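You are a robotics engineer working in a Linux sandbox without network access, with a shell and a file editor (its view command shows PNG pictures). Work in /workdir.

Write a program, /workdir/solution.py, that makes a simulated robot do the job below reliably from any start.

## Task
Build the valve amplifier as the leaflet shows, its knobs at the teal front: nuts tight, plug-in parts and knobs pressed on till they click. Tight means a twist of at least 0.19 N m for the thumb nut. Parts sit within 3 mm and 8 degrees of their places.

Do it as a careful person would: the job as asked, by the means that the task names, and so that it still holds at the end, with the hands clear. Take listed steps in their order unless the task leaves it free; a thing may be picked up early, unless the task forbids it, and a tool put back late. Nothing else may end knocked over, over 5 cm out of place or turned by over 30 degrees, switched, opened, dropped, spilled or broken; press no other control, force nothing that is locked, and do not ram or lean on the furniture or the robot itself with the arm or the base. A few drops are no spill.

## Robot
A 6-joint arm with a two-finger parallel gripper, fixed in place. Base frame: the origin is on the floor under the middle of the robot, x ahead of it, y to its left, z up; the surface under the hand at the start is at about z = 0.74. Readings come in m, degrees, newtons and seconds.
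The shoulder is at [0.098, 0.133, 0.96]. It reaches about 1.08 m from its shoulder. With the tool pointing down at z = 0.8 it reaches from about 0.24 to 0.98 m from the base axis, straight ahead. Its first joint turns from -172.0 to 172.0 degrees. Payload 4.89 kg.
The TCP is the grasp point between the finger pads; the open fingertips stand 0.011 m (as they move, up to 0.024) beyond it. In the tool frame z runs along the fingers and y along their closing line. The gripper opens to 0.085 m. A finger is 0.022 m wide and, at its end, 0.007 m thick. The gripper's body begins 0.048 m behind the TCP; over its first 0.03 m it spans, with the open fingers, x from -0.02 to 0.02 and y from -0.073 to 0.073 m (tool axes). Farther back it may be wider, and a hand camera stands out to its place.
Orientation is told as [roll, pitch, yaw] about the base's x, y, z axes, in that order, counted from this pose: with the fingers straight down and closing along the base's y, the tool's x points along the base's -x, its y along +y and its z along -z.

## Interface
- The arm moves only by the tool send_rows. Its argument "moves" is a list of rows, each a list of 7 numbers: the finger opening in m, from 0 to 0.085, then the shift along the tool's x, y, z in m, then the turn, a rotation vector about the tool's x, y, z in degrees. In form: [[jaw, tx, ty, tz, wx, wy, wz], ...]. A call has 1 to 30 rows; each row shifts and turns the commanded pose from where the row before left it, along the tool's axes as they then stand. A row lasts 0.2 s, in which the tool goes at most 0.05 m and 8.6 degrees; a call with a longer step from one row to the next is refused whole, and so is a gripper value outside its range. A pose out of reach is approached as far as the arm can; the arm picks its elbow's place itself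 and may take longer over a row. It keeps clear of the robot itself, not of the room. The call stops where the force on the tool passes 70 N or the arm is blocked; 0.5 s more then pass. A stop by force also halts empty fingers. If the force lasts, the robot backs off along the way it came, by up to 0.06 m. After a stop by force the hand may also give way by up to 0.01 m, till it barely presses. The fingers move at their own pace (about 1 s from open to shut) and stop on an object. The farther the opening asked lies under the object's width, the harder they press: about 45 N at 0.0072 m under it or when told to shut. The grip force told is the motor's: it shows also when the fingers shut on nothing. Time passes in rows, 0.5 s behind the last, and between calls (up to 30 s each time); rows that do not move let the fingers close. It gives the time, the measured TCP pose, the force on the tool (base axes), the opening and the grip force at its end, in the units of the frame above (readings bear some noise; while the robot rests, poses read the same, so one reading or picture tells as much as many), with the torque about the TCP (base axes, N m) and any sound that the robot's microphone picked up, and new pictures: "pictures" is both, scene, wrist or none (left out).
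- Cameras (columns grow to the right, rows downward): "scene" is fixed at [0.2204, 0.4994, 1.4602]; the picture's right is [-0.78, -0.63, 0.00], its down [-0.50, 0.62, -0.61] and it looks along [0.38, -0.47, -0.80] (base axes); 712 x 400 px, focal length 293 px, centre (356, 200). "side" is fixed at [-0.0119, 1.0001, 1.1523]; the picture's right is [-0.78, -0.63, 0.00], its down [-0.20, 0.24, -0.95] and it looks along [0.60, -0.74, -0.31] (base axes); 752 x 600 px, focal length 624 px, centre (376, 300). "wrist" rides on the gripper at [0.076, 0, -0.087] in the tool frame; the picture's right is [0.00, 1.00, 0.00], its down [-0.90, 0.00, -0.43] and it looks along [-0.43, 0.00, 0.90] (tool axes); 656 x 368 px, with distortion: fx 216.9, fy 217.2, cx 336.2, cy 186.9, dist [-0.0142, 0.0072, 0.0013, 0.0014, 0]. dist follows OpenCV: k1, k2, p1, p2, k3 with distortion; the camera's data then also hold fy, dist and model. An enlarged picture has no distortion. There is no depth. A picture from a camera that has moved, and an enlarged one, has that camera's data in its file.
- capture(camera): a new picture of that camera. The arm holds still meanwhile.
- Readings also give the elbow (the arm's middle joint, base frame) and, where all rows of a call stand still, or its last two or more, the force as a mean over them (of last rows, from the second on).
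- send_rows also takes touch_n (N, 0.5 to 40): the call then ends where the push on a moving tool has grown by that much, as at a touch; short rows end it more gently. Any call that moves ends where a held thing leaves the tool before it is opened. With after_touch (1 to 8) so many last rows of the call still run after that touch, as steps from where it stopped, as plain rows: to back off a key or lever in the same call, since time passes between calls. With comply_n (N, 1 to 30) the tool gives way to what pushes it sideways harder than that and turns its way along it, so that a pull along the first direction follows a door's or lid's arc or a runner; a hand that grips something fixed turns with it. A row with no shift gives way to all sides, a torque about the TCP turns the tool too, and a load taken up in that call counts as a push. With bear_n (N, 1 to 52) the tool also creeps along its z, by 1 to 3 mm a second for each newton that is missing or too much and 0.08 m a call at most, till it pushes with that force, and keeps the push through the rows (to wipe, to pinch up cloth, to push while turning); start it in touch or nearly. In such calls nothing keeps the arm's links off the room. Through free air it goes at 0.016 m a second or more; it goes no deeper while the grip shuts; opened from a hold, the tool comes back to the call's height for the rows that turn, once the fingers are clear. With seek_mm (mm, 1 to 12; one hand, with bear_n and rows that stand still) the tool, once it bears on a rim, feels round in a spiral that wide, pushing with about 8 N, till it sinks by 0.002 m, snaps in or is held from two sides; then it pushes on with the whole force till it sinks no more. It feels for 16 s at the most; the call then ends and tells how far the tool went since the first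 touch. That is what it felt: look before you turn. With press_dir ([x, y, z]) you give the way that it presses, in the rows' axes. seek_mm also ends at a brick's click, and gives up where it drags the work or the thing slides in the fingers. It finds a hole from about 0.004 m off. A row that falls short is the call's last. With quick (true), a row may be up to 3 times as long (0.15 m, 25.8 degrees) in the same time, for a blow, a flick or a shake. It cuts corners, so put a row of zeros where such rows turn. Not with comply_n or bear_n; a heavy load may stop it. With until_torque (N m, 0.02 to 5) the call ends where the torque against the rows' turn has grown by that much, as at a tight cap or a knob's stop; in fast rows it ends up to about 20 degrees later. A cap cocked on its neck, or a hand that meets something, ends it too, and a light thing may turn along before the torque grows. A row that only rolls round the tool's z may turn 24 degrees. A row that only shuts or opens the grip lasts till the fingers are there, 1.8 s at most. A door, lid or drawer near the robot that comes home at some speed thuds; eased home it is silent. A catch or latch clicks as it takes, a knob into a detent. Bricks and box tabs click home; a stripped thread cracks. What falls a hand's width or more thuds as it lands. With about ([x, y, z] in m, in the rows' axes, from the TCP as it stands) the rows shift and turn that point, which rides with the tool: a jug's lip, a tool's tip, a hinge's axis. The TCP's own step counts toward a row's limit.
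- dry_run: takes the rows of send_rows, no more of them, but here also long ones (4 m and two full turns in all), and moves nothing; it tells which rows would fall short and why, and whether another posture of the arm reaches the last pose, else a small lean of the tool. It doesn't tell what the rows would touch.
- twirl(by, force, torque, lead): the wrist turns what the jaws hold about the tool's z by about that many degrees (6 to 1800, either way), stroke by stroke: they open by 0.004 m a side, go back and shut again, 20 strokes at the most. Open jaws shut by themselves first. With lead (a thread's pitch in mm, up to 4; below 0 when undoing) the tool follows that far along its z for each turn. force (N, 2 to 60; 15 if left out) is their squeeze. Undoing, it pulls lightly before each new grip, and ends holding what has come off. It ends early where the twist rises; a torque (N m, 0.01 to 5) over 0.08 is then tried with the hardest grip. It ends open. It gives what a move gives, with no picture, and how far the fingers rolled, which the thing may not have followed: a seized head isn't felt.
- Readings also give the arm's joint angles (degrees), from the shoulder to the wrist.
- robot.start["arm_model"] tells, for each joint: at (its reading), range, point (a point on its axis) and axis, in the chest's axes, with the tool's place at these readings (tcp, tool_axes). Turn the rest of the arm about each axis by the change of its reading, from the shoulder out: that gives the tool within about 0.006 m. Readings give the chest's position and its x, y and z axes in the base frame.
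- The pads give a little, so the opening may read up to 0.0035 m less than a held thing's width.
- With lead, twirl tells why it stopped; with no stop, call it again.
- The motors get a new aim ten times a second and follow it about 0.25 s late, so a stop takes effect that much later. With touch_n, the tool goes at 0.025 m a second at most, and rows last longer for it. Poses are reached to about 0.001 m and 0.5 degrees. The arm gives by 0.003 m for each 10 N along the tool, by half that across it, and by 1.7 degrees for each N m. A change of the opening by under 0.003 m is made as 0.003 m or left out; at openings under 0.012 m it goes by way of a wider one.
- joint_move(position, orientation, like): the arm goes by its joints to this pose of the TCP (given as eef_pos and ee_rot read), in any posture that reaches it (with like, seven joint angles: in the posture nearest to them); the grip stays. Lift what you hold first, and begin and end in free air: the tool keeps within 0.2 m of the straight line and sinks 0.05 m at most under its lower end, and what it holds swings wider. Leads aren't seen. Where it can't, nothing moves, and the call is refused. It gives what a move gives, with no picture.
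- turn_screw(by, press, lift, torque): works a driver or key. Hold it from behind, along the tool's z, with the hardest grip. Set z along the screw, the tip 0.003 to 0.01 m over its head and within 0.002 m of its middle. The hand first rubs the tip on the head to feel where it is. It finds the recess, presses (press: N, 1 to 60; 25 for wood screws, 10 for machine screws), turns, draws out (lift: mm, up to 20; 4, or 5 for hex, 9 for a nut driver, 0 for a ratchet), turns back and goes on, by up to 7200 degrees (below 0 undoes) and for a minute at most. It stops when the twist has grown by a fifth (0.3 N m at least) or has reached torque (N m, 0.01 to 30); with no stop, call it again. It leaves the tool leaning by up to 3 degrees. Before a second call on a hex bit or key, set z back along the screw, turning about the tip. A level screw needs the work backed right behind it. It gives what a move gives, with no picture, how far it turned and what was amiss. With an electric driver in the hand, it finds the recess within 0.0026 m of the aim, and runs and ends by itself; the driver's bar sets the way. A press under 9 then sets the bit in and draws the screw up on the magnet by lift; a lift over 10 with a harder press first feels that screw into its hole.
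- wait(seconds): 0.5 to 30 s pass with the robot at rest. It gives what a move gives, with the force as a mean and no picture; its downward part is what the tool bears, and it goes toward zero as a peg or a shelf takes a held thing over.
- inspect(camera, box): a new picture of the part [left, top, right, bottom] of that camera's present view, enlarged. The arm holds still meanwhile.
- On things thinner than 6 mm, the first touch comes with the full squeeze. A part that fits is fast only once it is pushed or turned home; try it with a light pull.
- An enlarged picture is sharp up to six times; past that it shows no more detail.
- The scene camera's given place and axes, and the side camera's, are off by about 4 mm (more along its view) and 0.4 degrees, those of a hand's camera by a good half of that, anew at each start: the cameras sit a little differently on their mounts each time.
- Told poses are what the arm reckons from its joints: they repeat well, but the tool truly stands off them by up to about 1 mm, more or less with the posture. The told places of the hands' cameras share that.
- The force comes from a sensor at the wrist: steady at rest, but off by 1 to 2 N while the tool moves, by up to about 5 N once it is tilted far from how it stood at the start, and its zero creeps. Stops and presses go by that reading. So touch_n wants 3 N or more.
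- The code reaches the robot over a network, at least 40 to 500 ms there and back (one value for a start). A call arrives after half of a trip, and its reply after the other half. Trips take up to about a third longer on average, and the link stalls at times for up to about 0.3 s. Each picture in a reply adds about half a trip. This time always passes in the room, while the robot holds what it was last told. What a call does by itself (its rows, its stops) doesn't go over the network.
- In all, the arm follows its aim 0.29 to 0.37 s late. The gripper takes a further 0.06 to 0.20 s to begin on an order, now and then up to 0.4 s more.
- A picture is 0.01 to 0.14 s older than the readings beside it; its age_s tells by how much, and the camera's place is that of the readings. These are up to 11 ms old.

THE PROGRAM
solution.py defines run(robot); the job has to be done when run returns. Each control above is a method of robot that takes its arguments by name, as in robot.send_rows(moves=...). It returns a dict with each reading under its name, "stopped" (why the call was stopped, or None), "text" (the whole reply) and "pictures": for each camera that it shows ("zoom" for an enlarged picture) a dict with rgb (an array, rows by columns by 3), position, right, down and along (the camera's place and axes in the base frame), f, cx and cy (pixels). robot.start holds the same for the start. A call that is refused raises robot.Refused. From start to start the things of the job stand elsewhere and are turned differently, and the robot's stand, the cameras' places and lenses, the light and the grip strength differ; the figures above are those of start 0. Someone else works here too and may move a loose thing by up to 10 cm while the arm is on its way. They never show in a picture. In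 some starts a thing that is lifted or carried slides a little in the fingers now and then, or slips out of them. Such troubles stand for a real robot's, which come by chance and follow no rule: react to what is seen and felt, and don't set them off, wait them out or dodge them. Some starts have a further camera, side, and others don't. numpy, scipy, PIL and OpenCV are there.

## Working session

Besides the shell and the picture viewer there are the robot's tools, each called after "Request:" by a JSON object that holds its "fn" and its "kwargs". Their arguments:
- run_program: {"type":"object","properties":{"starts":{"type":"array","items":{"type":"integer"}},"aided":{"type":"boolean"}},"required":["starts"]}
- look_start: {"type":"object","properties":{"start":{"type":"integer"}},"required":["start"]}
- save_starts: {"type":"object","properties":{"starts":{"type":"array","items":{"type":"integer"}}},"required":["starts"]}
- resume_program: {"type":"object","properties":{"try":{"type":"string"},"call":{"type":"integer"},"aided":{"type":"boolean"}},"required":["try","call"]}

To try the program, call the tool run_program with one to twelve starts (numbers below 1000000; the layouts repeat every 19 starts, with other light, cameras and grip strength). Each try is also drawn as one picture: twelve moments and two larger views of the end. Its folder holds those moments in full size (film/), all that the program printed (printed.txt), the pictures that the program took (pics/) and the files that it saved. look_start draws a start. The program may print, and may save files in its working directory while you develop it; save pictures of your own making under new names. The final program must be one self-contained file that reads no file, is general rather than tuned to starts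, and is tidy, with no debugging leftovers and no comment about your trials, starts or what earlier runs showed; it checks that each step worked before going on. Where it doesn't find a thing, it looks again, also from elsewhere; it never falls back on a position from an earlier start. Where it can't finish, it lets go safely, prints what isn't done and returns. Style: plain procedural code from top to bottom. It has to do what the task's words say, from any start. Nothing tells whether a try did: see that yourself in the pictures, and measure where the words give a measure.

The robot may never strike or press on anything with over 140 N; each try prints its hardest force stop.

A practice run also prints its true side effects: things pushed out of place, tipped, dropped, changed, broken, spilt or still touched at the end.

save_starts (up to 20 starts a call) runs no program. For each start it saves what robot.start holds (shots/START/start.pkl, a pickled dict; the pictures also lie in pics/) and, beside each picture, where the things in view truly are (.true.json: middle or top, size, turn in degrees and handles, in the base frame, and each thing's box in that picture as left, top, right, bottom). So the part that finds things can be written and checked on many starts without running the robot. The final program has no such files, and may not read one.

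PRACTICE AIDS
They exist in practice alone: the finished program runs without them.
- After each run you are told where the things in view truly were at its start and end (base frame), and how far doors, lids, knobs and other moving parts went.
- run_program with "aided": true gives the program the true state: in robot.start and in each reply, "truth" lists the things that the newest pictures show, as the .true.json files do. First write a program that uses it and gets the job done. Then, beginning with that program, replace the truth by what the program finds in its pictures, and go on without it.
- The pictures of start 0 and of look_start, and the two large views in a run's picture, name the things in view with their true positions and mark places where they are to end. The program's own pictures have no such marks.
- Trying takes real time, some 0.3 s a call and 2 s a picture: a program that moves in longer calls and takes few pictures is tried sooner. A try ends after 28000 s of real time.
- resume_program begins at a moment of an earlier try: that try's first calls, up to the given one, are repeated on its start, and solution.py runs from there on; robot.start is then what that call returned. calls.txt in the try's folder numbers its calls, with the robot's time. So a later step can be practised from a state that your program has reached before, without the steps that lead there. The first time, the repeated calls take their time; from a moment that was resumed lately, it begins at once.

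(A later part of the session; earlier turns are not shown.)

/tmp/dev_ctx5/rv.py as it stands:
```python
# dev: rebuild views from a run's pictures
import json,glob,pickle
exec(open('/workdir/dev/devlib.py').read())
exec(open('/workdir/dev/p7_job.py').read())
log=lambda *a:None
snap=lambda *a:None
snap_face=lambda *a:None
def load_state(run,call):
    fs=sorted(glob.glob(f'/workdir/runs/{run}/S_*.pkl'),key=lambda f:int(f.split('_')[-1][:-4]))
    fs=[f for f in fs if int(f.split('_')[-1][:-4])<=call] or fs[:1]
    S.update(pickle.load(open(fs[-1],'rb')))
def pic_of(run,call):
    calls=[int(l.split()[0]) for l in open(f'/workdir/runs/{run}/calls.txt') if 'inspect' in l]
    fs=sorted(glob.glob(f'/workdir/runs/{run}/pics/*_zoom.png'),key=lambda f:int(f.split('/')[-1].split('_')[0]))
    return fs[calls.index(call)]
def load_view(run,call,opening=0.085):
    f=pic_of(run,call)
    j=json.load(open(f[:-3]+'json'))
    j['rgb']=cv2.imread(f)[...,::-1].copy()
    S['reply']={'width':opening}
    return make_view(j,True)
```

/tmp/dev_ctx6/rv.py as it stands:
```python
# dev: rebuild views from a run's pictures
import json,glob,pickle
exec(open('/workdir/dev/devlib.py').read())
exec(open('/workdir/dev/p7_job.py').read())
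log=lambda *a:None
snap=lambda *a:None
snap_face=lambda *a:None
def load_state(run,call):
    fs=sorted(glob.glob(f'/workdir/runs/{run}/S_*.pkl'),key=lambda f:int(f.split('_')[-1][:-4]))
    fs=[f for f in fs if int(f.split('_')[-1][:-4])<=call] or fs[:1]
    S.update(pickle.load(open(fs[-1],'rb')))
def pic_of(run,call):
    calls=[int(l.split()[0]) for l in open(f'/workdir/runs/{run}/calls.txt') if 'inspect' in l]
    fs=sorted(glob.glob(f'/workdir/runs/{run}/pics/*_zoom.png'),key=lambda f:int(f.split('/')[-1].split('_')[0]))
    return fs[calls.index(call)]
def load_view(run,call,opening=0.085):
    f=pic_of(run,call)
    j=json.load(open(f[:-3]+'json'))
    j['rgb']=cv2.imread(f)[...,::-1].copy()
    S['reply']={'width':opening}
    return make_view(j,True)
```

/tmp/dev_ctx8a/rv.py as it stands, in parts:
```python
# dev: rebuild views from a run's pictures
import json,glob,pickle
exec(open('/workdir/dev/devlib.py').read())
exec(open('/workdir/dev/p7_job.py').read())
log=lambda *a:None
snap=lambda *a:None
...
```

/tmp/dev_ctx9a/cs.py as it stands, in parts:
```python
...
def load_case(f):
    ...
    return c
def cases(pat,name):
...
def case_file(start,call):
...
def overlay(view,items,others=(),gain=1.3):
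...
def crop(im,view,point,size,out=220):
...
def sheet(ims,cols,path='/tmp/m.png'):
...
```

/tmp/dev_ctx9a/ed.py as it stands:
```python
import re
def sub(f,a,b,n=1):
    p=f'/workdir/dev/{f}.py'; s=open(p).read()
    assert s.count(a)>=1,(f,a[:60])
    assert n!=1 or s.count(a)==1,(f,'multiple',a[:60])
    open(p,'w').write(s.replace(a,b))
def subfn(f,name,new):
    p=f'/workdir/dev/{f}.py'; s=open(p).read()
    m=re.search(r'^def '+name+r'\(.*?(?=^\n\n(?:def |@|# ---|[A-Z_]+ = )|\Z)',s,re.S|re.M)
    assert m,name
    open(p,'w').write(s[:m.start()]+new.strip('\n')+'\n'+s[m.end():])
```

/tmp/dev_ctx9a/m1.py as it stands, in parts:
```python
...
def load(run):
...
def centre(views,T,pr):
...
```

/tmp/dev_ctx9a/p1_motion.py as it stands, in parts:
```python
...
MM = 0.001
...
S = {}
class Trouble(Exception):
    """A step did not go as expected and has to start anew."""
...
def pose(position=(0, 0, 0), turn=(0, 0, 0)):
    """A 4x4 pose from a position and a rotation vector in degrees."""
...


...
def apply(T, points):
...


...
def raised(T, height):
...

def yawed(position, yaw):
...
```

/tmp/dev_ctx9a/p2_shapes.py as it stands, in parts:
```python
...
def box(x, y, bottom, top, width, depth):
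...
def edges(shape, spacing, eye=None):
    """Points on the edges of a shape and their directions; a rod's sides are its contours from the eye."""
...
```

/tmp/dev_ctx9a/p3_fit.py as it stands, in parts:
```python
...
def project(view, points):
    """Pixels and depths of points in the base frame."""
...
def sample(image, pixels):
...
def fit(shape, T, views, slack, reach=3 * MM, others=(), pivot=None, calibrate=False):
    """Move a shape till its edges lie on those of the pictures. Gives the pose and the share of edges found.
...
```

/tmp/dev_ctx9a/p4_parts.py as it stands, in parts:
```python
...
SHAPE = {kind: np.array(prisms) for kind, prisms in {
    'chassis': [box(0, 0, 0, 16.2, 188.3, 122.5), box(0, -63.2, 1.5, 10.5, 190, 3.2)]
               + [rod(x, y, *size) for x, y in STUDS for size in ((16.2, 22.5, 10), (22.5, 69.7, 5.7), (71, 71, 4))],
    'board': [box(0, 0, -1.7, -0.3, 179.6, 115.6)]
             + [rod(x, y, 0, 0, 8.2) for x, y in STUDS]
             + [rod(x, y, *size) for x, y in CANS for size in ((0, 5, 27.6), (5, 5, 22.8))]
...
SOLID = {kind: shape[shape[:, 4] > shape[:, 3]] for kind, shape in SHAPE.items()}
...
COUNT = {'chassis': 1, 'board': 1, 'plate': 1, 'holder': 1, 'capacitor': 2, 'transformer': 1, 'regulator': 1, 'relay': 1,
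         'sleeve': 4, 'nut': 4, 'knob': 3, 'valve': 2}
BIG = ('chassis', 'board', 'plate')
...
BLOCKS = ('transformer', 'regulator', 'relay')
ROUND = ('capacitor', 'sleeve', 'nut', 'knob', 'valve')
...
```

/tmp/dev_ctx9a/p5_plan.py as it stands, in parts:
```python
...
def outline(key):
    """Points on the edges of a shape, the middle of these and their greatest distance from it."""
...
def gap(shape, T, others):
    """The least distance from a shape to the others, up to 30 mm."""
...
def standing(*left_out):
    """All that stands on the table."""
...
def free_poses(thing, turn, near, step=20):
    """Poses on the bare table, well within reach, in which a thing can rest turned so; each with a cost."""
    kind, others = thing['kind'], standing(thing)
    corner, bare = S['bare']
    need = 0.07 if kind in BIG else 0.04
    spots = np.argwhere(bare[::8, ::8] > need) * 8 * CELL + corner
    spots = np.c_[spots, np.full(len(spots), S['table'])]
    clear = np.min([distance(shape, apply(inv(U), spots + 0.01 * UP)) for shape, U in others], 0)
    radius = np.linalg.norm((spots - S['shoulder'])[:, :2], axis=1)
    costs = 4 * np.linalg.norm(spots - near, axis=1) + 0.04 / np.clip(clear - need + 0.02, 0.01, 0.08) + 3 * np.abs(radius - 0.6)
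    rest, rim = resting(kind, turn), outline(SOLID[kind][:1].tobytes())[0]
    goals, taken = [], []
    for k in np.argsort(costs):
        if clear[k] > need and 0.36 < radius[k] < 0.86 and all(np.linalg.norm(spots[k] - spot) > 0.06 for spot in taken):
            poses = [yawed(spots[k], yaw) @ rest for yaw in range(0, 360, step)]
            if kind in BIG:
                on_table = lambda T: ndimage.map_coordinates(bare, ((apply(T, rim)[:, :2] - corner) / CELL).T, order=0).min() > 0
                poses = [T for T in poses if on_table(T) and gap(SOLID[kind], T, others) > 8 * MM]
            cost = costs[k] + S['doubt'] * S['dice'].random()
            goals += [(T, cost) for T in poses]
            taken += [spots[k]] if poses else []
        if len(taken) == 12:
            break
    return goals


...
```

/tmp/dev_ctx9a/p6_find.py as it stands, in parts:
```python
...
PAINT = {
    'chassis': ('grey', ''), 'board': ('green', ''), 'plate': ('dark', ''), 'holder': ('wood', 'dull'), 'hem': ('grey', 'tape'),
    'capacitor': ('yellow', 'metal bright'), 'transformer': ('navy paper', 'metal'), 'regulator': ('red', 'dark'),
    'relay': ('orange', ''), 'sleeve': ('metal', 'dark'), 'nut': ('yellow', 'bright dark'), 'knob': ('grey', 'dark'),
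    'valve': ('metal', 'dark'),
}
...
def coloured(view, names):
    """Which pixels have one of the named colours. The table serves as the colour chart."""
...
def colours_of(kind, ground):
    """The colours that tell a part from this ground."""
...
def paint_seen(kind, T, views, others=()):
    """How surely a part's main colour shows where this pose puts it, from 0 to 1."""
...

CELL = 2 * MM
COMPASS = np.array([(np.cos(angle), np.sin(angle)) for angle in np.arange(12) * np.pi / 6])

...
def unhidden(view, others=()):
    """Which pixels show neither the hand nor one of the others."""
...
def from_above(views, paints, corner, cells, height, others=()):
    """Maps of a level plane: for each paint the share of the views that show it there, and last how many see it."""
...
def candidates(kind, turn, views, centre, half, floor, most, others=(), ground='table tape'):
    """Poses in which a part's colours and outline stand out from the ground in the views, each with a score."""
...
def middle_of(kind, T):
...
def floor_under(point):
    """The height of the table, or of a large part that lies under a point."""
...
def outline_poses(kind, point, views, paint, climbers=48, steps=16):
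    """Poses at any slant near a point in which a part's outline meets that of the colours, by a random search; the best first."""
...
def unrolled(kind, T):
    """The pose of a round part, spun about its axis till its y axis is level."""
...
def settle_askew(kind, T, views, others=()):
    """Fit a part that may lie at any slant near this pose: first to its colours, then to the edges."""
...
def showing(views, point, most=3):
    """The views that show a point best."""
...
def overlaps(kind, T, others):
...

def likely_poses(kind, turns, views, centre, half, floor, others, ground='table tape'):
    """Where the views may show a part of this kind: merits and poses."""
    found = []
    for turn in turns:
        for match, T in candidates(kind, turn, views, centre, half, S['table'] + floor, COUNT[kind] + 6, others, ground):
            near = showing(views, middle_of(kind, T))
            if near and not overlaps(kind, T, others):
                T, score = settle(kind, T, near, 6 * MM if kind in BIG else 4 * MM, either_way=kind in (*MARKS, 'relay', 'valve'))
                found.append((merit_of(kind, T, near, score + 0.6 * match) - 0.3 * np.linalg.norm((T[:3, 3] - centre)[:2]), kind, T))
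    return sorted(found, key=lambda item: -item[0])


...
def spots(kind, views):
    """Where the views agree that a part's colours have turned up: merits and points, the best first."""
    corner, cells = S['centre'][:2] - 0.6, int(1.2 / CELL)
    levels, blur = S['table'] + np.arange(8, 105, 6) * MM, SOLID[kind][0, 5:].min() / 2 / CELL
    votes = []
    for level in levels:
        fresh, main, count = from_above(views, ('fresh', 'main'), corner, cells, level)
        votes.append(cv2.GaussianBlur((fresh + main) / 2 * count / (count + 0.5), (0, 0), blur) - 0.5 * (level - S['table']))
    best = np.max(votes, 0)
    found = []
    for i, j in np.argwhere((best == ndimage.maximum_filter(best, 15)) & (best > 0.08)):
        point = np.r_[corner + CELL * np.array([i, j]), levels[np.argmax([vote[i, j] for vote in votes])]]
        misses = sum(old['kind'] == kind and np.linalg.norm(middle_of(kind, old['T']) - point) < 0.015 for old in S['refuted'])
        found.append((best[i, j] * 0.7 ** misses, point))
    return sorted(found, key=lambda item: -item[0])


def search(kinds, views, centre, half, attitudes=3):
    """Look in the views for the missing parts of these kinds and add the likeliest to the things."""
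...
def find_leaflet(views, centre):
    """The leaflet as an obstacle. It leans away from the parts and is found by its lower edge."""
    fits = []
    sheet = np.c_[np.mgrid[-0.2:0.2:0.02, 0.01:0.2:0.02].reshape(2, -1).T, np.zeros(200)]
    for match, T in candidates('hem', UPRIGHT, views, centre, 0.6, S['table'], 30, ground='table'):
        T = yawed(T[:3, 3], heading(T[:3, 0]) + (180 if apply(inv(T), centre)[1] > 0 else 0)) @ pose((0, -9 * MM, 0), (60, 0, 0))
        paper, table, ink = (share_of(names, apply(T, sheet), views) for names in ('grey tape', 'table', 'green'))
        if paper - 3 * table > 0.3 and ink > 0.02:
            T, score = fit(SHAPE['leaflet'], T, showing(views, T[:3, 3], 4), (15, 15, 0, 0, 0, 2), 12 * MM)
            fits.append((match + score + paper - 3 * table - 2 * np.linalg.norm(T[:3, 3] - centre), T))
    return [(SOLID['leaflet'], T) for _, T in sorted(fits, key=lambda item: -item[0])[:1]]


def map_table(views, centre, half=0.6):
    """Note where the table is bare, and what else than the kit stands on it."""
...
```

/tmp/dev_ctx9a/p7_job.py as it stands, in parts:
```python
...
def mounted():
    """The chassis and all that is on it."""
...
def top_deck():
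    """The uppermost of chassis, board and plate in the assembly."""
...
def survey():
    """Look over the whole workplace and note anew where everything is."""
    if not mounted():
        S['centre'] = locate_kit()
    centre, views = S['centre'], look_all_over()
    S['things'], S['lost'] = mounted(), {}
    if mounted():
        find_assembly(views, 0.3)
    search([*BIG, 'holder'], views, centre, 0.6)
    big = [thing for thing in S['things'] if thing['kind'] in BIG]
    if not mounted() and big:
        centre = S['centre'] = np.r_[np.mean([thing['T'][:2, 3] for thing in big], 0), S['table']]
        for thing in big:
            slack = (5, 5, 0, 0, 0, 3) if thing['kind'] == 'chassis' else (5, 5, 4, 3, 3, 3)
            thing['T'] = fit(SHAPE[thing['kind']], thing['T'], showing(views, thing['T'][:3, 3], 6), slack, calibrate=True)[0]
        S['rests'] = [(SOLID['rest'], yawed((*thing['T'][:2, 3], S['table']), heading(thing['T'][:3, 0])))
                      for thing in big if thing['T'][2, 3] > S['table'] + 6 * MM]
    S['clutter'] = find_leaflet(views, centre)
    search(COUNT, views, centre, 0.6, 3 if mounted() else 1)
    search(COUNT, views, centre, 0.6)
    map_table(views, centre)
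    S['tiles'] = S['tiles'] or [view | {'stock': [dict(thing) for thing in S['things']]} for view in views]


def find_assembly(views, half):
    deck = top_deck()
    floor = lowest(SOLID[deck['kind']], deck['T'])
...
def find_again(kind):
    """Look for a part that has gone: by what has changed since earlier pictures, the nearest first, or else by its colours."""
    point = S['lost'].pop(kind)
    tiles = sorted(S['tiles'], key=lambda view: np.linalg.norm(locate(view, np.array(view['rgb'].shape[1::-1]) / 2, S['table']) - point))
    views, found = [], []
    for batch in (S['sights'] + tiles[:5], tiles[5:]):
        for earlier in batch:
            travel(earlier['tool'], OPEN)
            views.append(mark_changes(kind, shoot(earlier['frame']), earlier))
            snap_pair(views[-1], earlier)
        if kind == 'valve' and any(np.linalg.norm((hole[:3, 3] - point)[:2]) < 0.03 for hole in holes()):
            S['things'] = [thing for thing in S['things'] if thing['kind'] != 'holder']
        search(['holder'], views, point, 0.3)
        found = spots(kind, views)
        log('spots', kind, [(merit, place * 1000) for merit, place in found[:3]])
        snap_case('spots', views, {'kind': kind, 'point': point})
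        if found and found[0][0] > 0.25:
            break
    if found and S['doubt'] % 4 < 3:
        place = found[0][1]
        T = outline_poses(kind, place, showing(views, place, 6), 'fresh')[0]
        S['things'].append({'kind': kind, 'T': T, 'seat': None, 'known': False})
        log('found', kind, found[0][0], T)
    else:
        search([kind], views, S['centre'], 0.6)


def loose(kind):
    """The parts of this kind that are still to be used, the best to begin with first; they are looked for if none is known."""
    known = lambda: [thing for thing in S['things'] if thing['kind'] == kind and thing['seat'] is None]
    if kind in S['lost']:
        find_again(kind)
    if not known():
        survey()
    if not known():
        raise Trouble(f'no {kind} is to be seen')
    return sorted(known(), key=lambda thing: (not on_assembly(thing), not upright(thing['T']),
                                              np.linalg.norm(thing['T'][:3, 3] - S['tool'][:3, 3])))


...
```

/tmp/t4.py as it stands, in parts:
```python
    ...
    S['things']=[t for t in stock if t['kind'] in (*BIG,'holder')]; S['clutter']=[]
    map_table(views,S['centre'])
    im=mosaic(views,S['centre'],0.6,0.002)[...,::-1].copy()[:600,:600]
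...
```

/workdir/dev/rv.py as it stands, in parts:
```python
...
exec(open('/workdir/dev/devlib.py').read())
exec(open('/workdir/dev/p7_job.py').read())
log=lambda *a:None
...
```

View /tmp/m.png

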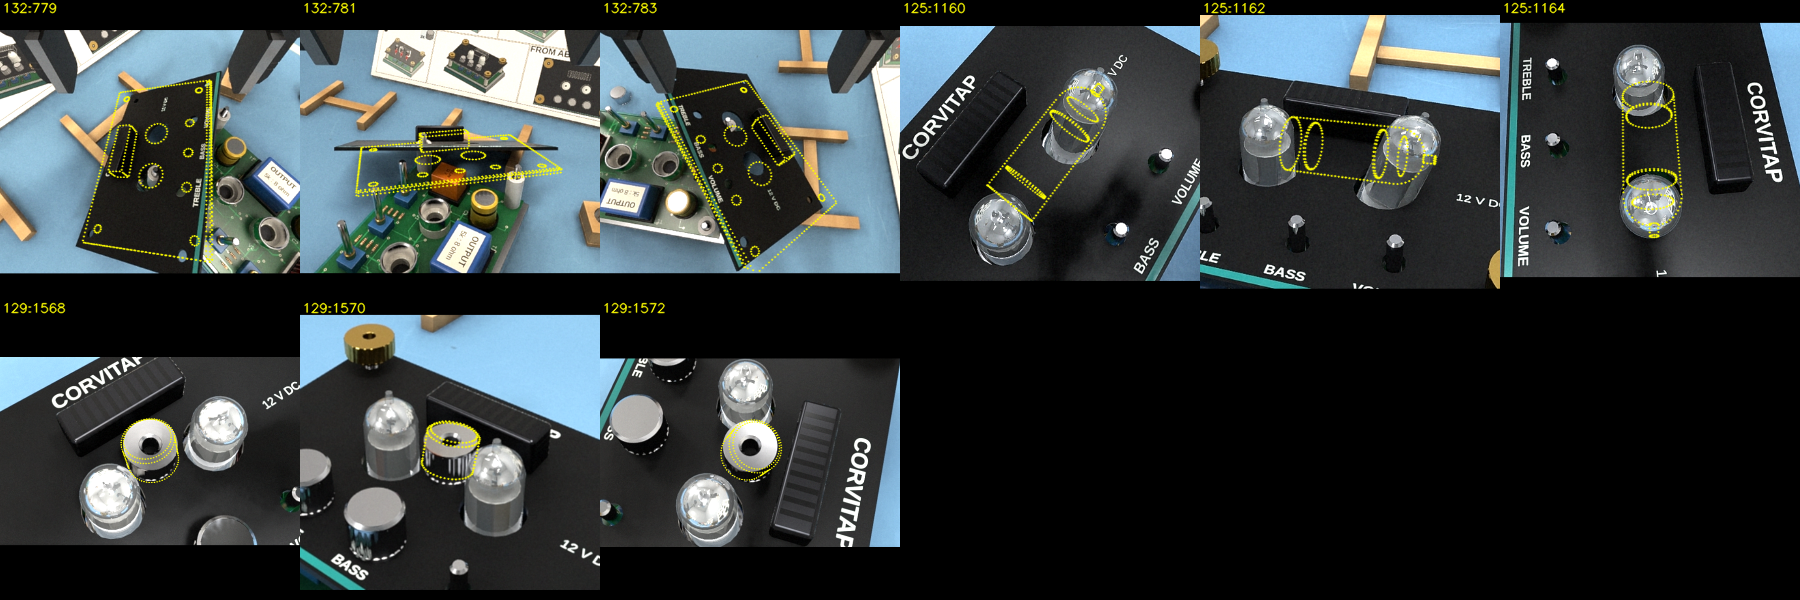

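```bash
cd /workdir; sed -i "s#{f}.py'#{f.replace(\".py\",\"\")}.py'#" dev/ed.py
python3 - <<'E'
exec(open('/workdir/dev/ed.py').read())
subfn('p6_find.py','map_table','''def map_table(views, centre):
    """Note where the table is bare, and where it ends or lies under large things that are not of the kit."""
    corner, cells = centre[:2] - SPAN, int(2 * SPAN / CELL)
    bare, seen = from_above(views, ['table'], corner, cells, S['table'])
    share, count = from_above(views, ['table tape'], corner, cells, S['table'], standing())
    wide = ndimage.distance_transform_edt((share < 0.2) & ((count > 0.5) | (seen < 0.5))) * CELL > 30 * MM
    S['corner'], S['bare'] = corner, ndimage.distance_transform_edt(bare > 0.3) * CELL
    S['workplace'] = ndimage.distance_transform_edt(~wide) * CELL > 33 * MM


def read_map(name, points):
    return ndimage.map_coordinates(S[name], ((np.atleast_2d(points)[:, :2] - S['corner']) / CELL).T, order=0)


def find_clutter(views):
    """What else than the kit stands on the table, as obstacles."""
    share, count = from_above(views, ['table tape'], S['corner'], len(S['bare']), S['table'] + 8 * MM, standing())
    blobs, clutter = ndimage.label(ndimage.binary_opening((share < 0.2) & (count > 0.5), iterations=2))[0], []
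    for label, (rows, columns) in enumerate(ndimage.find_objects(blobs), 1):
        blob = blobs[rows, columns] == label
        if 120 * MM ** 2 < blob.sum() * CELL ** 2 < 0.012:
            height = 20 if ndimage.distance_transform_edt(np.pad(blob, 1)).max() * CELL < 14 * MM else 70
            strips = [box(2 * row + 2, run.start + run.stop - 1, 0, height, 6, 2 * (run.stop - run.start))
                      for row in range(0, len(blob), 3) for run, in ndimage.find_objects(ndimage.label(blob[row:row + 3].any(0))[0])]
            clutter.append((np.array(strips), pose((*(S['corner'] + CELL * np.array([rows.start, columns.start])), S['table']))))
    return clutter
''')
sub('p6_find.py',"CELL = 2 * MM\n","# Maps of the table have cells of this size and reach this far from the middle of the kit.\nCELL, SPAN = 2 * MM, 0.6\n")
sub('p6_find.py',"""        for match, T in candidates(kind, turn, views, centre, half, S['table'] + floor, COUNT[kind] + 6, others, ground):
            near = showing(views, middle_of(kind, T))
            if near and not overlaps(kind, T, others):
""","""        for match, T in candidates(kind, turn, views, centre, half, S['table'] + floor, COUNT[kind] + 6, others):
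            near = showing(views, middle_of(kind, T))
            if near and not overlaps(kind, T, others) and (kind not in BLOCKS + ROUND or read_map('workplace', middle_of(kind, T))):
""")
sub('p6_find.py',"def likely_poses(kind, turns, views, centre, half, floor, others, ground='table tape'):","def likely_poses(kind, turns, views, centre, half, floor, others):")
sub('p6_find.py',"    corner, cells = S['centre'][:2] - 0.6, int(1.2 / CELL)\n    levels","    levels")
sub('p6_find.py',"from_above(views, ('fresh', 'main'), corner, cells, level)","from_above(views, ('fresh', 'main'), S['corner'], len(S['bare']), level)")
sub('p6_find.py',"    best = np.max(votes, 0)\n    found = []\n","    best, found = np.max(votes, 0) * S['workplace'], []\n")
sub('p6_find.py',"point = np.r_[corner + CELL","point = np.r_[S['corner'] + CELL")
sub('p6_find.py',"views, centre, 0.6, S['table'], 30","views, centre, SPAN, S['table'], 30")
sub('p5_plan.py',"    corner, bare = S['bare']\n","")
sub('p5_plan.py',"spots = np.argwhere(bare[::8, ::8] > need) * 8 * CELL + corner","spots = np.argwhere(S['bare'][::8, ::8] > need) * 8 * CELL + S['corner']")
sub('p5_plan.py',"""                on_table = lambda T: ndimage.map_coordinates(bare, ((apply(T, rim)[:, :2] - corner) / CELL).T, order=0).min() > 0
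                poses = [T for T in poses if on_table(T) and gap(SOLID[kind], T, others) > 8 * MM]
""","""                poses = [T for T in poses if read_map('bare', apply(T, rim)).all() and gap(SOLID[kind], T, others) > 8 * MM]
""")
sub('p7_job.py',"S['things'], S['lost'] = mounted(), {}","S['things'], S['lost'], S['clutter'] = mounted(), {}, []")
sub('p7_job.py',"search([*BIG, 'holder'], views, centre, 0.6)","search([*BIG, 'holder'], views, centre, SPAN)")
sub('p7_job.py',"""    S['clutter'] = find_leaflet(views, centre)
    search(COUNT, views, centre, 0.6, 3 if mounted() else 1)
    search(COUNT, views, centre, 0.6)
    map_table(views, centre)
""","""    map_table(views, centre)
    S['clutter'] = find_leaflet(views, centre)
    search(COUNT, views, centre, SPAN, 3 if mounted() else 1)
    search(COUNT, views, centre, SPAN)
    S['clutter'] += find_clutter(views)
""")
sub('p7_job.py',"search([kind], views, S['centre'], 0.6)","search([kind], views, S['centre'], SPAN)")
sub('p7_job.py',"""    if not known():
        raise Trouble(f'no {kind} is to be seen')""","""    if not known():
        S['lost'][kind] = S['centre']
        raise Trouble(f'no {kind} is to be seen')""")
E
python3 /tmp/t4.py
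```

```text
034_start114 []
034_start115 ['transformer']
034_start116 []
034_start117 []
034_start118 []
034_start120 []
034_start123 []
034_start125 []
034_start127 []
034_start129 []
034_start131 []
034_start132 []
```

View /tmp/m.png

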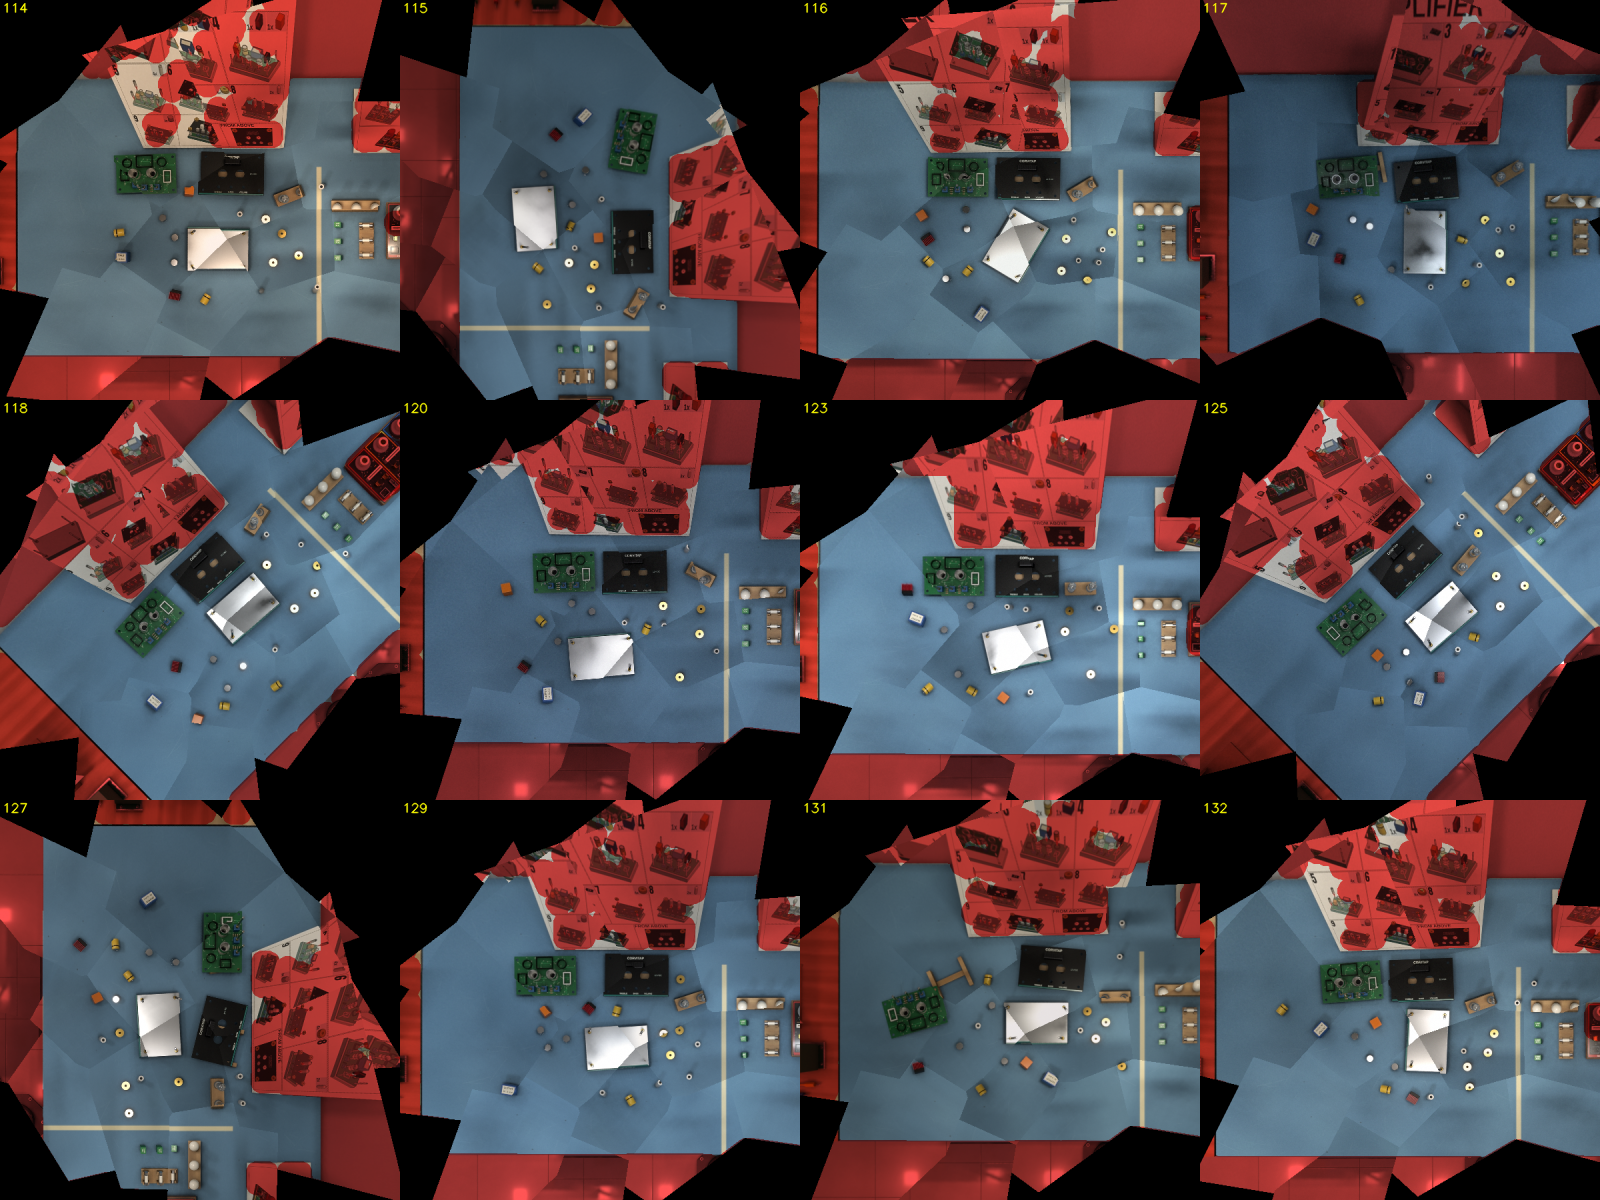

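```bash
cd /workdir; python3 - <<'E'
exec(open('/workdir/dev/ed.py').read())
sub('p6_find.py',"from_above(views, ['table tape'], corner, cells, S['table'], standing())","from_above(views, ['table'], corner, cells, S['table'], standing())")
E
cat > /tmp/t5.py <<'E'
exec(open('/workdir/dev/cs.py').read())
import time
def in_socket(views,others):
    pivot = S['chassis'] @ S['seat'] @ pose((0, 0, 36 * MM))
    starts = [pivot @ pose(turn=(*(lean*way), 0)) @ pose((0, 0, -25 * MM)) for way in COMPASS for lean in (15,)]+[raised(S['chassis']@S['seat'],8*MM)]
    fits=[fit(SHAPE['valve'],T,views,(1,1,3,4,4,0),2*MM,others,pivot) for T in starts]
    print('   ',[round(f[1],2) for f in fits])
    return max(fits,key=lambda f:f[1])
ims=[]
for s,call in ((125,1164),(125,1187),(127,871)):
    c=load_case(case_file(s,call)); th=c['thing']
    others=[(SOLID[t['kind']],t['T']) for t in mounted()]
    tr=[t for l in c['truth'][-3:] for t in l]
    for oth in (others,[o for o,t in zip(others,mounted()) if t['kind'] not in('board','valve')]):
        t0=time.time();T,sc=in_socket(c['views'],oth)
        print(s,round(sc,2),middle_of('valve',T),np.degrees(np.arccos(T[2,2])),paint_seen('valve',T,c['views'],oth),time.time()-t0,[(t['centre'],t['tilt']) for t in tr if t['tilt']>5][:1])
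    p=middle_of('valve',T)
    for v in c['views']: ims.append(crop(overlay(v,[(SHAPE['valve'],T,(0,255,255))],oth),v,p+(0,0,.01),0.035,300))
sheet(ims,6)
E
python3 /tmp/t5.py
```

```text
    [np.float32(0.3), np.float32(0.36), np.float32(0.49), np.float32(0.49), np.float32(0.39), np.float32(0.29), np.float32(0.25), np.float32(0.24), np.float32(0.24), np.float32(0.27), np.float32(0.32), np.float32(0.29), np.float32(0.34)]
125 0.49 [0.42  0.499 0.811] 14.901660480146688 1 0.838531494140625 [([0.421, 0.497, 0.81], 17)]
    [np.float32(0.3), np.float32(0.36), np.float32(0.49), np.float32(0.49), np.float32(0.39), np.float32(0.29), np.float32(0.25), np.float32(0.24), np.float32(0.24), np.float32(0.27), np.float32(0.32), np.float32(0.29), np.float32(0.34)]
125 0.49 [0.42  0.499 0.811] 14.901660480146688 1 0.7852704524993896 [([0.421, 0.497, 0.81], 17)]
    [np.float32(0.29), np.float32(0.35), np.float32(0.47), np.float32(0.54), np.float32(0.35), np.float32(0.29), np.float32(0.22), np.float32(0.23), np.float32(0.25), np.float32(0.26), np.float32(0.28), np.float32(0.31), np.float32(0.35)]
125 0.54 [0.421 0.498 0.811] 12.996491146983722 1 0.8500649929046631 [([0.421, 0.497, 0.81], 17)]
    [np.float32(0.29), np.float32(0.35), np.float32(0.47), np.float32(0.54), np.float32(0.35), np.float32(0.29), np.float32(0.22), np.float32(0.23), np.float32(0.25), np.float32(0.26), np.float32(0.28), np.float32(0.31), np.float32(0.35)]
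125 0.54 [0.421 0.498 0.811] 12.996491146983722 1 0.674849271774292 [([0.421, 0.497, 0.81], 17)]
    [np.float32(0.43), np.float32(0.54), np.float32(0.53), np.float32(0.47), np.float32(0.39), np.float32(0.35), np.float32(0.32), np.float32(0.3), np.float32(0.27), np.float32(0.28), np.float32(0.33), np.float32(0.35), np.float32(0.41)]
127 0.54 [ 0.456 -0.595  0.808] 14.98927463085904 1 0.7336242198944092 [([0.453, -0.594, 0.809], 15)]
    [np.float32(0.43), np.float32(0.54), np.float32(0.53), np.float32(0.47), np.float32(0.39), np.float32(0.35), np.float32(0.32), np.float32(0.3), np.float32(0.27), np.float32(0.28), np.float32(0.33), np.float32(0.35), np.float32(0.41)]
127 0.54 [ 0.456 -0.595  0.808] 14.98927463085904 1 0.7323951721191406 [([0.453, -0.594, 0.809], 15)]
```

View /tmp/m.png

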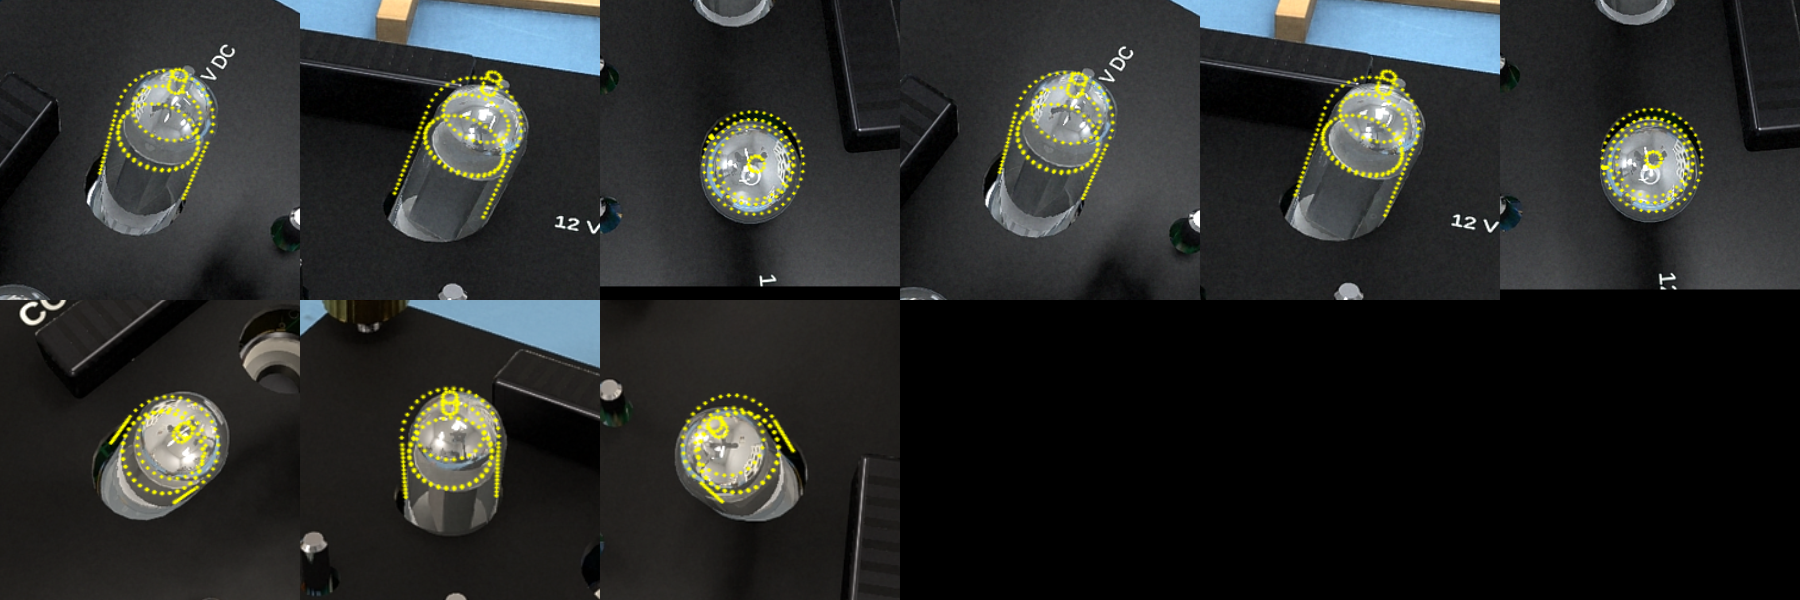

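```bash
cd /workdir; python3 - <<'E'
s=open('/tmp/t5.py').read()
s=s.replace("pose((0, 0, 36 * MM))","pose((0, 0, 25 * MM))").replace("pose(turn=(*(lean*way), 0)) @ pose((0, 0, -25 * MM)) for way in COMPASS for lean in (15,)]","yawed((0,0,0),yaw) @ pose(turn=(0,16, 0)) @ pose((0, 0, -13.5 * MM)) for yaw in range(0,360,15)]").replace("(1,1,3,4,4,0),2*MM","(1,1,2,3,3,0),1.5*MM").replace("round(f[1],2)","int(f[1]*100)").replace("(others,[o for o,t in zip(others,mounted()) if t['kind'] not in('board','valve')])","(others,)")
open('/tmp/t5.py','w').write(s)
E
python3 /tmp/t5.py
cat > /tmp/t6.py <<'E'
exec(open('/workdir/dev/cs.py').read())
import time
c=load_case(case_file(132,783)); th=c['thing']; views=c['views']
print([t for l in c['truth'][-1:] for t in l])
S['things']=[t for t in S['things'] if t['kind']!='plate']
ims=[]
paint=colours_of('plate','green')
for v in views: ims.append(cv2.resize(np.uint8(np.dstack([coloured(v,paint)*unhidden(v),unhidden(v),unhidden(v)*0])*200),(500,280)))
for k in range(1):
    t0=time.time();P=outline_poses('plate',middle_of('plate',th['T']),views,paint)
    print([(middle_of('plate',T).round(3).tolist(),int(np.degrees(np.arccos(T[2,2])))) for T in P[:24:3]],time.time()-t0)
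for v in views: ims.append(cv2.resize(overlay(v,[(SHAPE['plate'],P[0],(0,255,255))]),(500,280)))
sheet(ims,3,'/tmp/m2.png')
E
python3 /tmp/t6.py
```

```text
    [70, 41, 34, 31, 26, 25, 25, 24, 24, 24, 20, 23, 25, 29, 28, 26, 22, 22, 22, 26, 30, 33, 47, 71, 32]
125 0.72 [0.421 0.498 0.811] 16.483500758047917 1 1.6135156154632568 [([0.421, 0.497, 0.81], 17)]
    [70, 44, 35, 31, 27, 24, 27, 23, 23, 23, 20, 23, 27, 28, 29, 26, 22, 22, 22, 25, 30, 36, 52, 67, 32]
125 0.7 [0.421 0.497 0.81 ] 16.17011691922997 1 1.5850722789764404 [([0.421, 0.497, 0.81], 17)]
    [48, 37, 33, 29, 29, 29, 29, 33, 26, 20, 17, 20, 20, 23, 25, 30, 36, 33, 38, 44, 51, 71, 55, 48, 39]
127 0.72 [ 0.454 -0.593  0.809] 14.775078718819957 1 1.2422451972961426 [([0.453, -0.594, 0.809], 15)]
[{'name': 'top plate', 'centre': [0.704, 0.329, 0.798], 'size': [0.19, 0.124, 0.021], 'yaw': -57.0, 'tilt': 35, 'foot_top_z': [0.746, 0.85]}]
[([0.662, 0.326, 0.791], 22), ([0.687, 0.337, 0.855], 62), ([0.665, 0.318, 0.783], 19), ([0.656, 0.337, 0.793], 22), ([0.678, 0.333, 0.797], 28), ([0.676, 0.333, 0.798], 27), ([0.678, 0.297, 0.802], 28), ([0.714, 0.324, 0.85], 58)] 0.2913994789123535
```

View /tmp/m2.png

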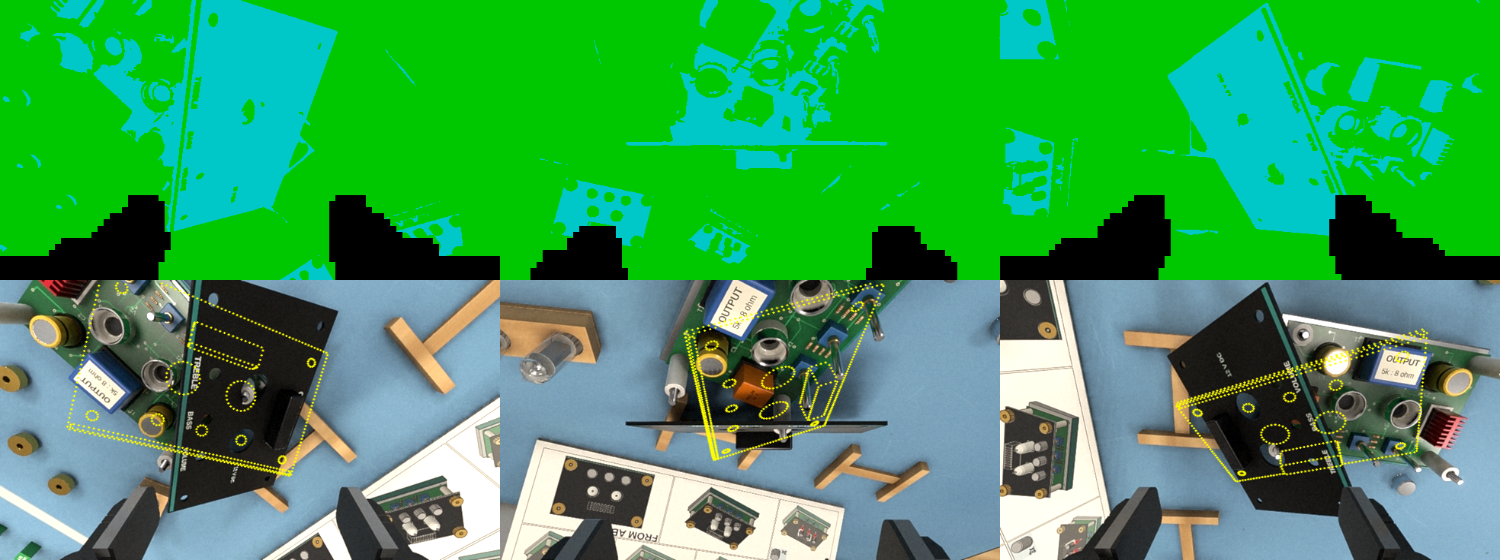

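```bash
cd /workdir; for r in runs/02[2-9]* runs/030* runs/033*; do grep -L INJECTED $r/log.txt 2>/dev/null; done | xargs -n1 dirname | while read d; do grep -h "slipped" $d/printed.txt; done | cut -d: -f1 | sort | uniq -c; for r in runs/02[2-9]* runs/030* runs/033*; do grep -L INJECTED $r/log.txt 2>/dev/null; done | wc -l; grep -hE "INJECTED (plate|board)" runs/034*/log.txt | wc -l;  cat > /tmp/t7.py <<'E'
exec(open('/workdir/dev/cs.py').read())
for f in cases('034*','confirm'):
    c=pickle.load(open(f,'rb'))
    if c['thing']['kind'] in BIG: print(f[18:],[(t['centre'],t['tilt']) for l in c['truth'][-1:] for t in l])
E
python3 /tmp/t7.py
```

```text
      1 board
      1 capacitor
      3 knob
      6 nut
      1 relay
      1 sleeve
      1 transformer
24
10
start116/case_85_confirm.pkl [([0.72, 0.409, 0.782], 1)]
start117/case_85_confirm.pkl [([0.727, -0.068, 0.779], 8)]
start118/case_83_confirm.pkl [([0.424, 0.645, 0.782], 0)]
start120/case_788_confirm.pkl [([0.699, 0.481, 0.766], 1)]
start123/case_642_confirm.pkl [([0.833, 0.356, 0.764], 0)]
start125/case_688_confirm.pkl [([0.574, 0.62, 0.764], 0)]
start129/case_83_confirm.pkl [([0.578, 0.622, 0.784], 4)]
start131/case_83_confirm.pkl [([0.74, 0.304, 0.795], 7)]
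start132/case_85_confirm.pkl [([0.757, 0.214, 0.807], 25)]
start132/case_783_confirm.pkl [([0.704, 0.329, 0.798], 35)]
start132/case_806_confirm.pkl [([0.704, 0.329, 0.798], 35)]
```

```bash
cd /workdir; cat > /tmp/t8.py <<'E'
exec(open('/workdir/dev/cs.py').read())
import time
def outline_poses2(kind, point, views, paint, climbers=48, steps=16):
    _, middle, radius = outline(SOLID[kind][:1].tobytes())
    body, dice = edges(SOLID[kind][:1], radius / 2)[0] - middle, S['dice']
    centres, floor = np.tile(point, (climbers, 1)), S['table'] if kind in BIG else floor_under(point)
    turns = Rotation.from_rotvec(dice.normal(0, (0.2, 0.2, 2) if kind in BIG else 2, (climbers, 3)))
    masks=[cv2.GaussianBlur(np.pad(((coloured(view,paint)-0.5)*unhidden(view))[1:-1,1:-1],1),(0,0),2) for view in views]
    rim=edges(SOLID[kind][:1], radius / 4)[0]; rim=rim[rim[:,2]>middle[2]]-middle
    for size in np.geomspace(0.3, 0.015, 30):
        noise = dice.normal(0, size, (climbers * steps, 6)) * (np.arange(climbers * steps) % steps > 0)[:, None]
        parents = np.repeat(np.arange(climbers), steps)
        centres, turns = centres[parents] + 0.6 * radius * noise[:, :3], Rotation.from_rotvec(noise[:, 3:]) * turns[parents]
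        arms = rim @ turns.as_matrix().transpose(0, 2, 1)
        points = centres[:, None] + arms
        afloat = (points[..., 2].min(1) - floor) / radius
        misfit = np.maximum(-afloat, 0.2 * np.minimum(afloat, 1)) + 0.02 * np.linalg.norm(centres - point, axis=1) / radius
        for view, mask in zip(views,masks):
            for k,w in ((0.6,-.5),(1-size-.02,-1),(1+size+.02,1)):
                misfit += w*sample(mask, project(view, centres[:,None]+k*arms)[0]).mean(1)
        misfit = misfit.reshape(climbers, steps)
        best = (np.arange(climbers) * steps + misfit.argmin(1))[np.argsort(misfit.min(1))]
        centres, turns = centres[best], turns[best]
    return [unrolled(kind, pose(centre, turn) @ pose(-middle)) for centre, turn in zip(centres, turns.as_rotvec(degrees=True))]
old=outline_poses
for f in cases('034*','confirm'):
    if pickle.load(open(f,'rb'))['thing']['kind'] not in BIG: continue
    c=load_case(f); th=c['thing']; kind=th['kind']; tr=c['truth'][-1][0]
    S['things']=[t for t in S['things'] if t['kind']!=kind]
    out=[]
    for outline_poses in (old,outline_poses2):
        t0=time.time()
        T,sc=settle_askew(kind,th['T'],c['views'],standing())
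        P=outline_poses(kind,middle_of(kind,th['T']),c['views'],colours_of(kind, PAINT[top_deck()['kind']][0]))[0]
        out.append(f"{sc:.2f} e{np.linalg.norm((middle_of(kind,T)-tr['centre'])[:2])*1000:.0f} t{np.degrees(np.arccos(T[2,2])):.0f} p{np.linalg.norm((middle_of(kind,P)-tr['centre'])[:2])*1000:.0f} {time.time()-t0:.0f}s")
    print(f[23:-12],kind,tr['tilt'],out,flush=True)
E
python3 /tmp/t8.py
```

```text
116/case_85 board 1 ['0.87 e0 t2 p4 8s', '0.87 e0 t1 p1 9s']
117/case_85 board 8 ['0.74 e0 t8 p5 8s', '0.74 e0 t8 p0 7s']
118/case_83 board 0 ['0.87 e0 t1 p5 7s', '0.87 e0 t1 p1 7s']
120/case_788 plate 1 ['0.87 e0 t1 p8 4s', '0.87 e0 t1 p1 4s']
123/case_642 plate 0 ['0.85 e1 t0 p5 5s', '0.82 e0 t0 p2 5s']
125/case_688 plate 0 ['0.86 e1 t0 p6 5s', '0.86 e1 t0 p1 4s']
129/case_83 board 4 ['0.85 e0 t4 p5 7s', '0.85 e0 t4 p1 7s']
131/case_83 board 7 ['0.83 e0 t7 p2 7s', '0.83 e0 t7 p2 8s']
132/case_85 board 25 ['0.83 e1 t25 p5 7s', '0.84 e1 t25 p2 7s']
132/case_783 plate 35 ['0.27 e20 t91 p43 5s', '0.59 e1 t38 p3 4s']
132/case_806 plate 35 ['0.26 e49 t91 p47 5s', '0.77 e1 t37 p3 4s']
```

```bash
cd /workdir; cat > /tmp/t9.py <<'E'
exec(open('/workdir/dev/cs.py').read())
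import time,sys
def outline_poses2(kind, point, views, paint, climbers=48, steps=16):
    _, middle, radius = outline(SOLID[kind][:1].tobytes())
    body, dice = edges(SOLID[kind][:1], radius / 2)[0] - middle, S['dice']
    centres, floor = np.tile(point, (climbers, 1)), S['table'] if kind in BIG else floor_under(point)
    turns = Rotation.from_rotvec(dice.normal(0, (0.2, 0.2, 2) if kind in BIG else 2, (climbers, 3)))
    masks=[]
    for view in views:
        size=min(radius,0.025)*view['f']/project(view,point)[1]
        mask=cv2.morphologyEx(coloured(view,paint), cv2.MORPH_CLOSE, cv2.getStructuringElement(cv2.MORPH_ELLIPSE, (2 * round(0.1 * size) + 1,) * 2))
        masks.append(cv2.GaussianBlur(np.pad(((mask-0.5)*unhidden(view))[1:-1,1:-1],1),(0,0),0.05*size))
    for size in np.geomspace(0.3, 0.015, 30):
        noise = dice.normal(0, size, (climbers * steps, 6)) * (np.arange(climbers * steps) % steps > 0)[:, None]
        parents = np.repeat(np.arange(climbers), steps)
        centres, turns = centres[parents] + 0.6 * radius * noise[:, :3], Rotation.from_rotvec(noise[:, 3:]) * turns[parents]
        points = centres[:, None] + body @ turns.as_matrix().transpose(0, 2, 1)
        afloat = (points[..., 2].min(1) - floor) / radius
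        misfit = np.maximum(-afloat, 0.2 * np.minimum(afloat, 1)) + 0.02 * np.linalg.norm(centres - point, axis=1) / radius
        for view, mask in zip(views,masks):
            pixels = project(view, points)[0]
            hub = pixels.mean(1, keepdims=True)
            corners = np.take_along_axis(pixels, (pixels @ COMPASS.T).argmax(1)[..., None], 1) - hub
            sides = np.roll(corners, -1, 1) - corners
            weights = np.linalg.norm(sides, axis=2) + 1e-6
            for (k,w),t in itertools.product(((0.5,-.5),(1-size-.02,-1),(1+size+.02,1)),(0.17,0.5,0.83)):
                misfit += w*np.average(sample(mask, hub + k*(corners+t*sides)),1,weights)/3
        misfit = misfit.reshape(climbers, steps)
        best = (np.arange(climbers) * steps + misfit.argmin(1))[np.argsort(misfit.min(1))]
        centres, turns = centres[best], turns[best]
    return [unrolled(kind, pose(centre, turn) @ pose(-middle)) for centre, turn in zip(centres, turns.as_rotvec(degrees=True))]
old=outline_poses
res=[]
for f in cases('034*','confirm')[int(sys.argv[1])::2]:
    c=pickle.load(open(f,'rb')); th=c['thing']; kind=th['kind']
    tr=[t for l in c['truth'][-3:] for t in l]
    if not tr: continue
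    tr=min(tr,key=lambda t:np.linalg.norm(middle_of(kind,th['T'])-t['centre']))
    if np.linalg.norm(middle_of(kind,th['T'])-tr['centre'])>0.03: continue
    c=load_case(f)
    S['things']=[t for t in S['things'] if not np.allclose(t['T'],th['T'])]
    out=[]
    for outline_poses in (old,outline_poses2):
        T,sc=settle_askew(kind,th['T'],c['views'],standing())
        tilt=np.degrees(np.arccos(abs(T[2,2])))
        out.append((sc,np.linalg.norm((middle_of(kind,T)-tr['centre'])[:2])*1000,abs(tilt-min(tr['tilt'],180-tr['tilt']))))
    res.append((f[23:-12],kind,tr['tilt'],out))
pickle.dump(res,open(f'/tmp/t9_{sys.argv[1]}.pkl','wb'))
E
export OMP_NUM_THREADS=1; (timeout 570 python3 /tmp/t9.py 0 & timeout 570 python3 /tmp/t9.py 1; wait); python3 - <<'E'
import pickle,numpy as np
r=pickle.load(open('/tmp/t9_0.pkl','rb'))+pickle.load(open('/tmp/t9_1.pkl','rb'))
for k in sorted(set(x[1] for x in r)):
    a=np.array([x[3] for x in r if x[1]==k]); print(k,len(a),a[:,:,0].mean(0).round(2),((a[:,:,1]<2.5)&(a[:,:,2]<8)).sum(0))
E
```

```text
/tmp/t9.py:45: RuntimeWarning: invalid value encountered in arccos
  tilt=np.degrees(np.arccos(abs(T[2,2])))
/tmp/t9.py:45: RuntimeWarning: invalid value encountered in arccos
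  tilt=np.degrees(np.arccos(abs(T[2,2])))
Traceback (most recent call last):
  File "<stdin>", line 2, in <module>
FileNotFoundError: [Errno 2] No such file or directory: '/tmp/t9_0.pkl'
```

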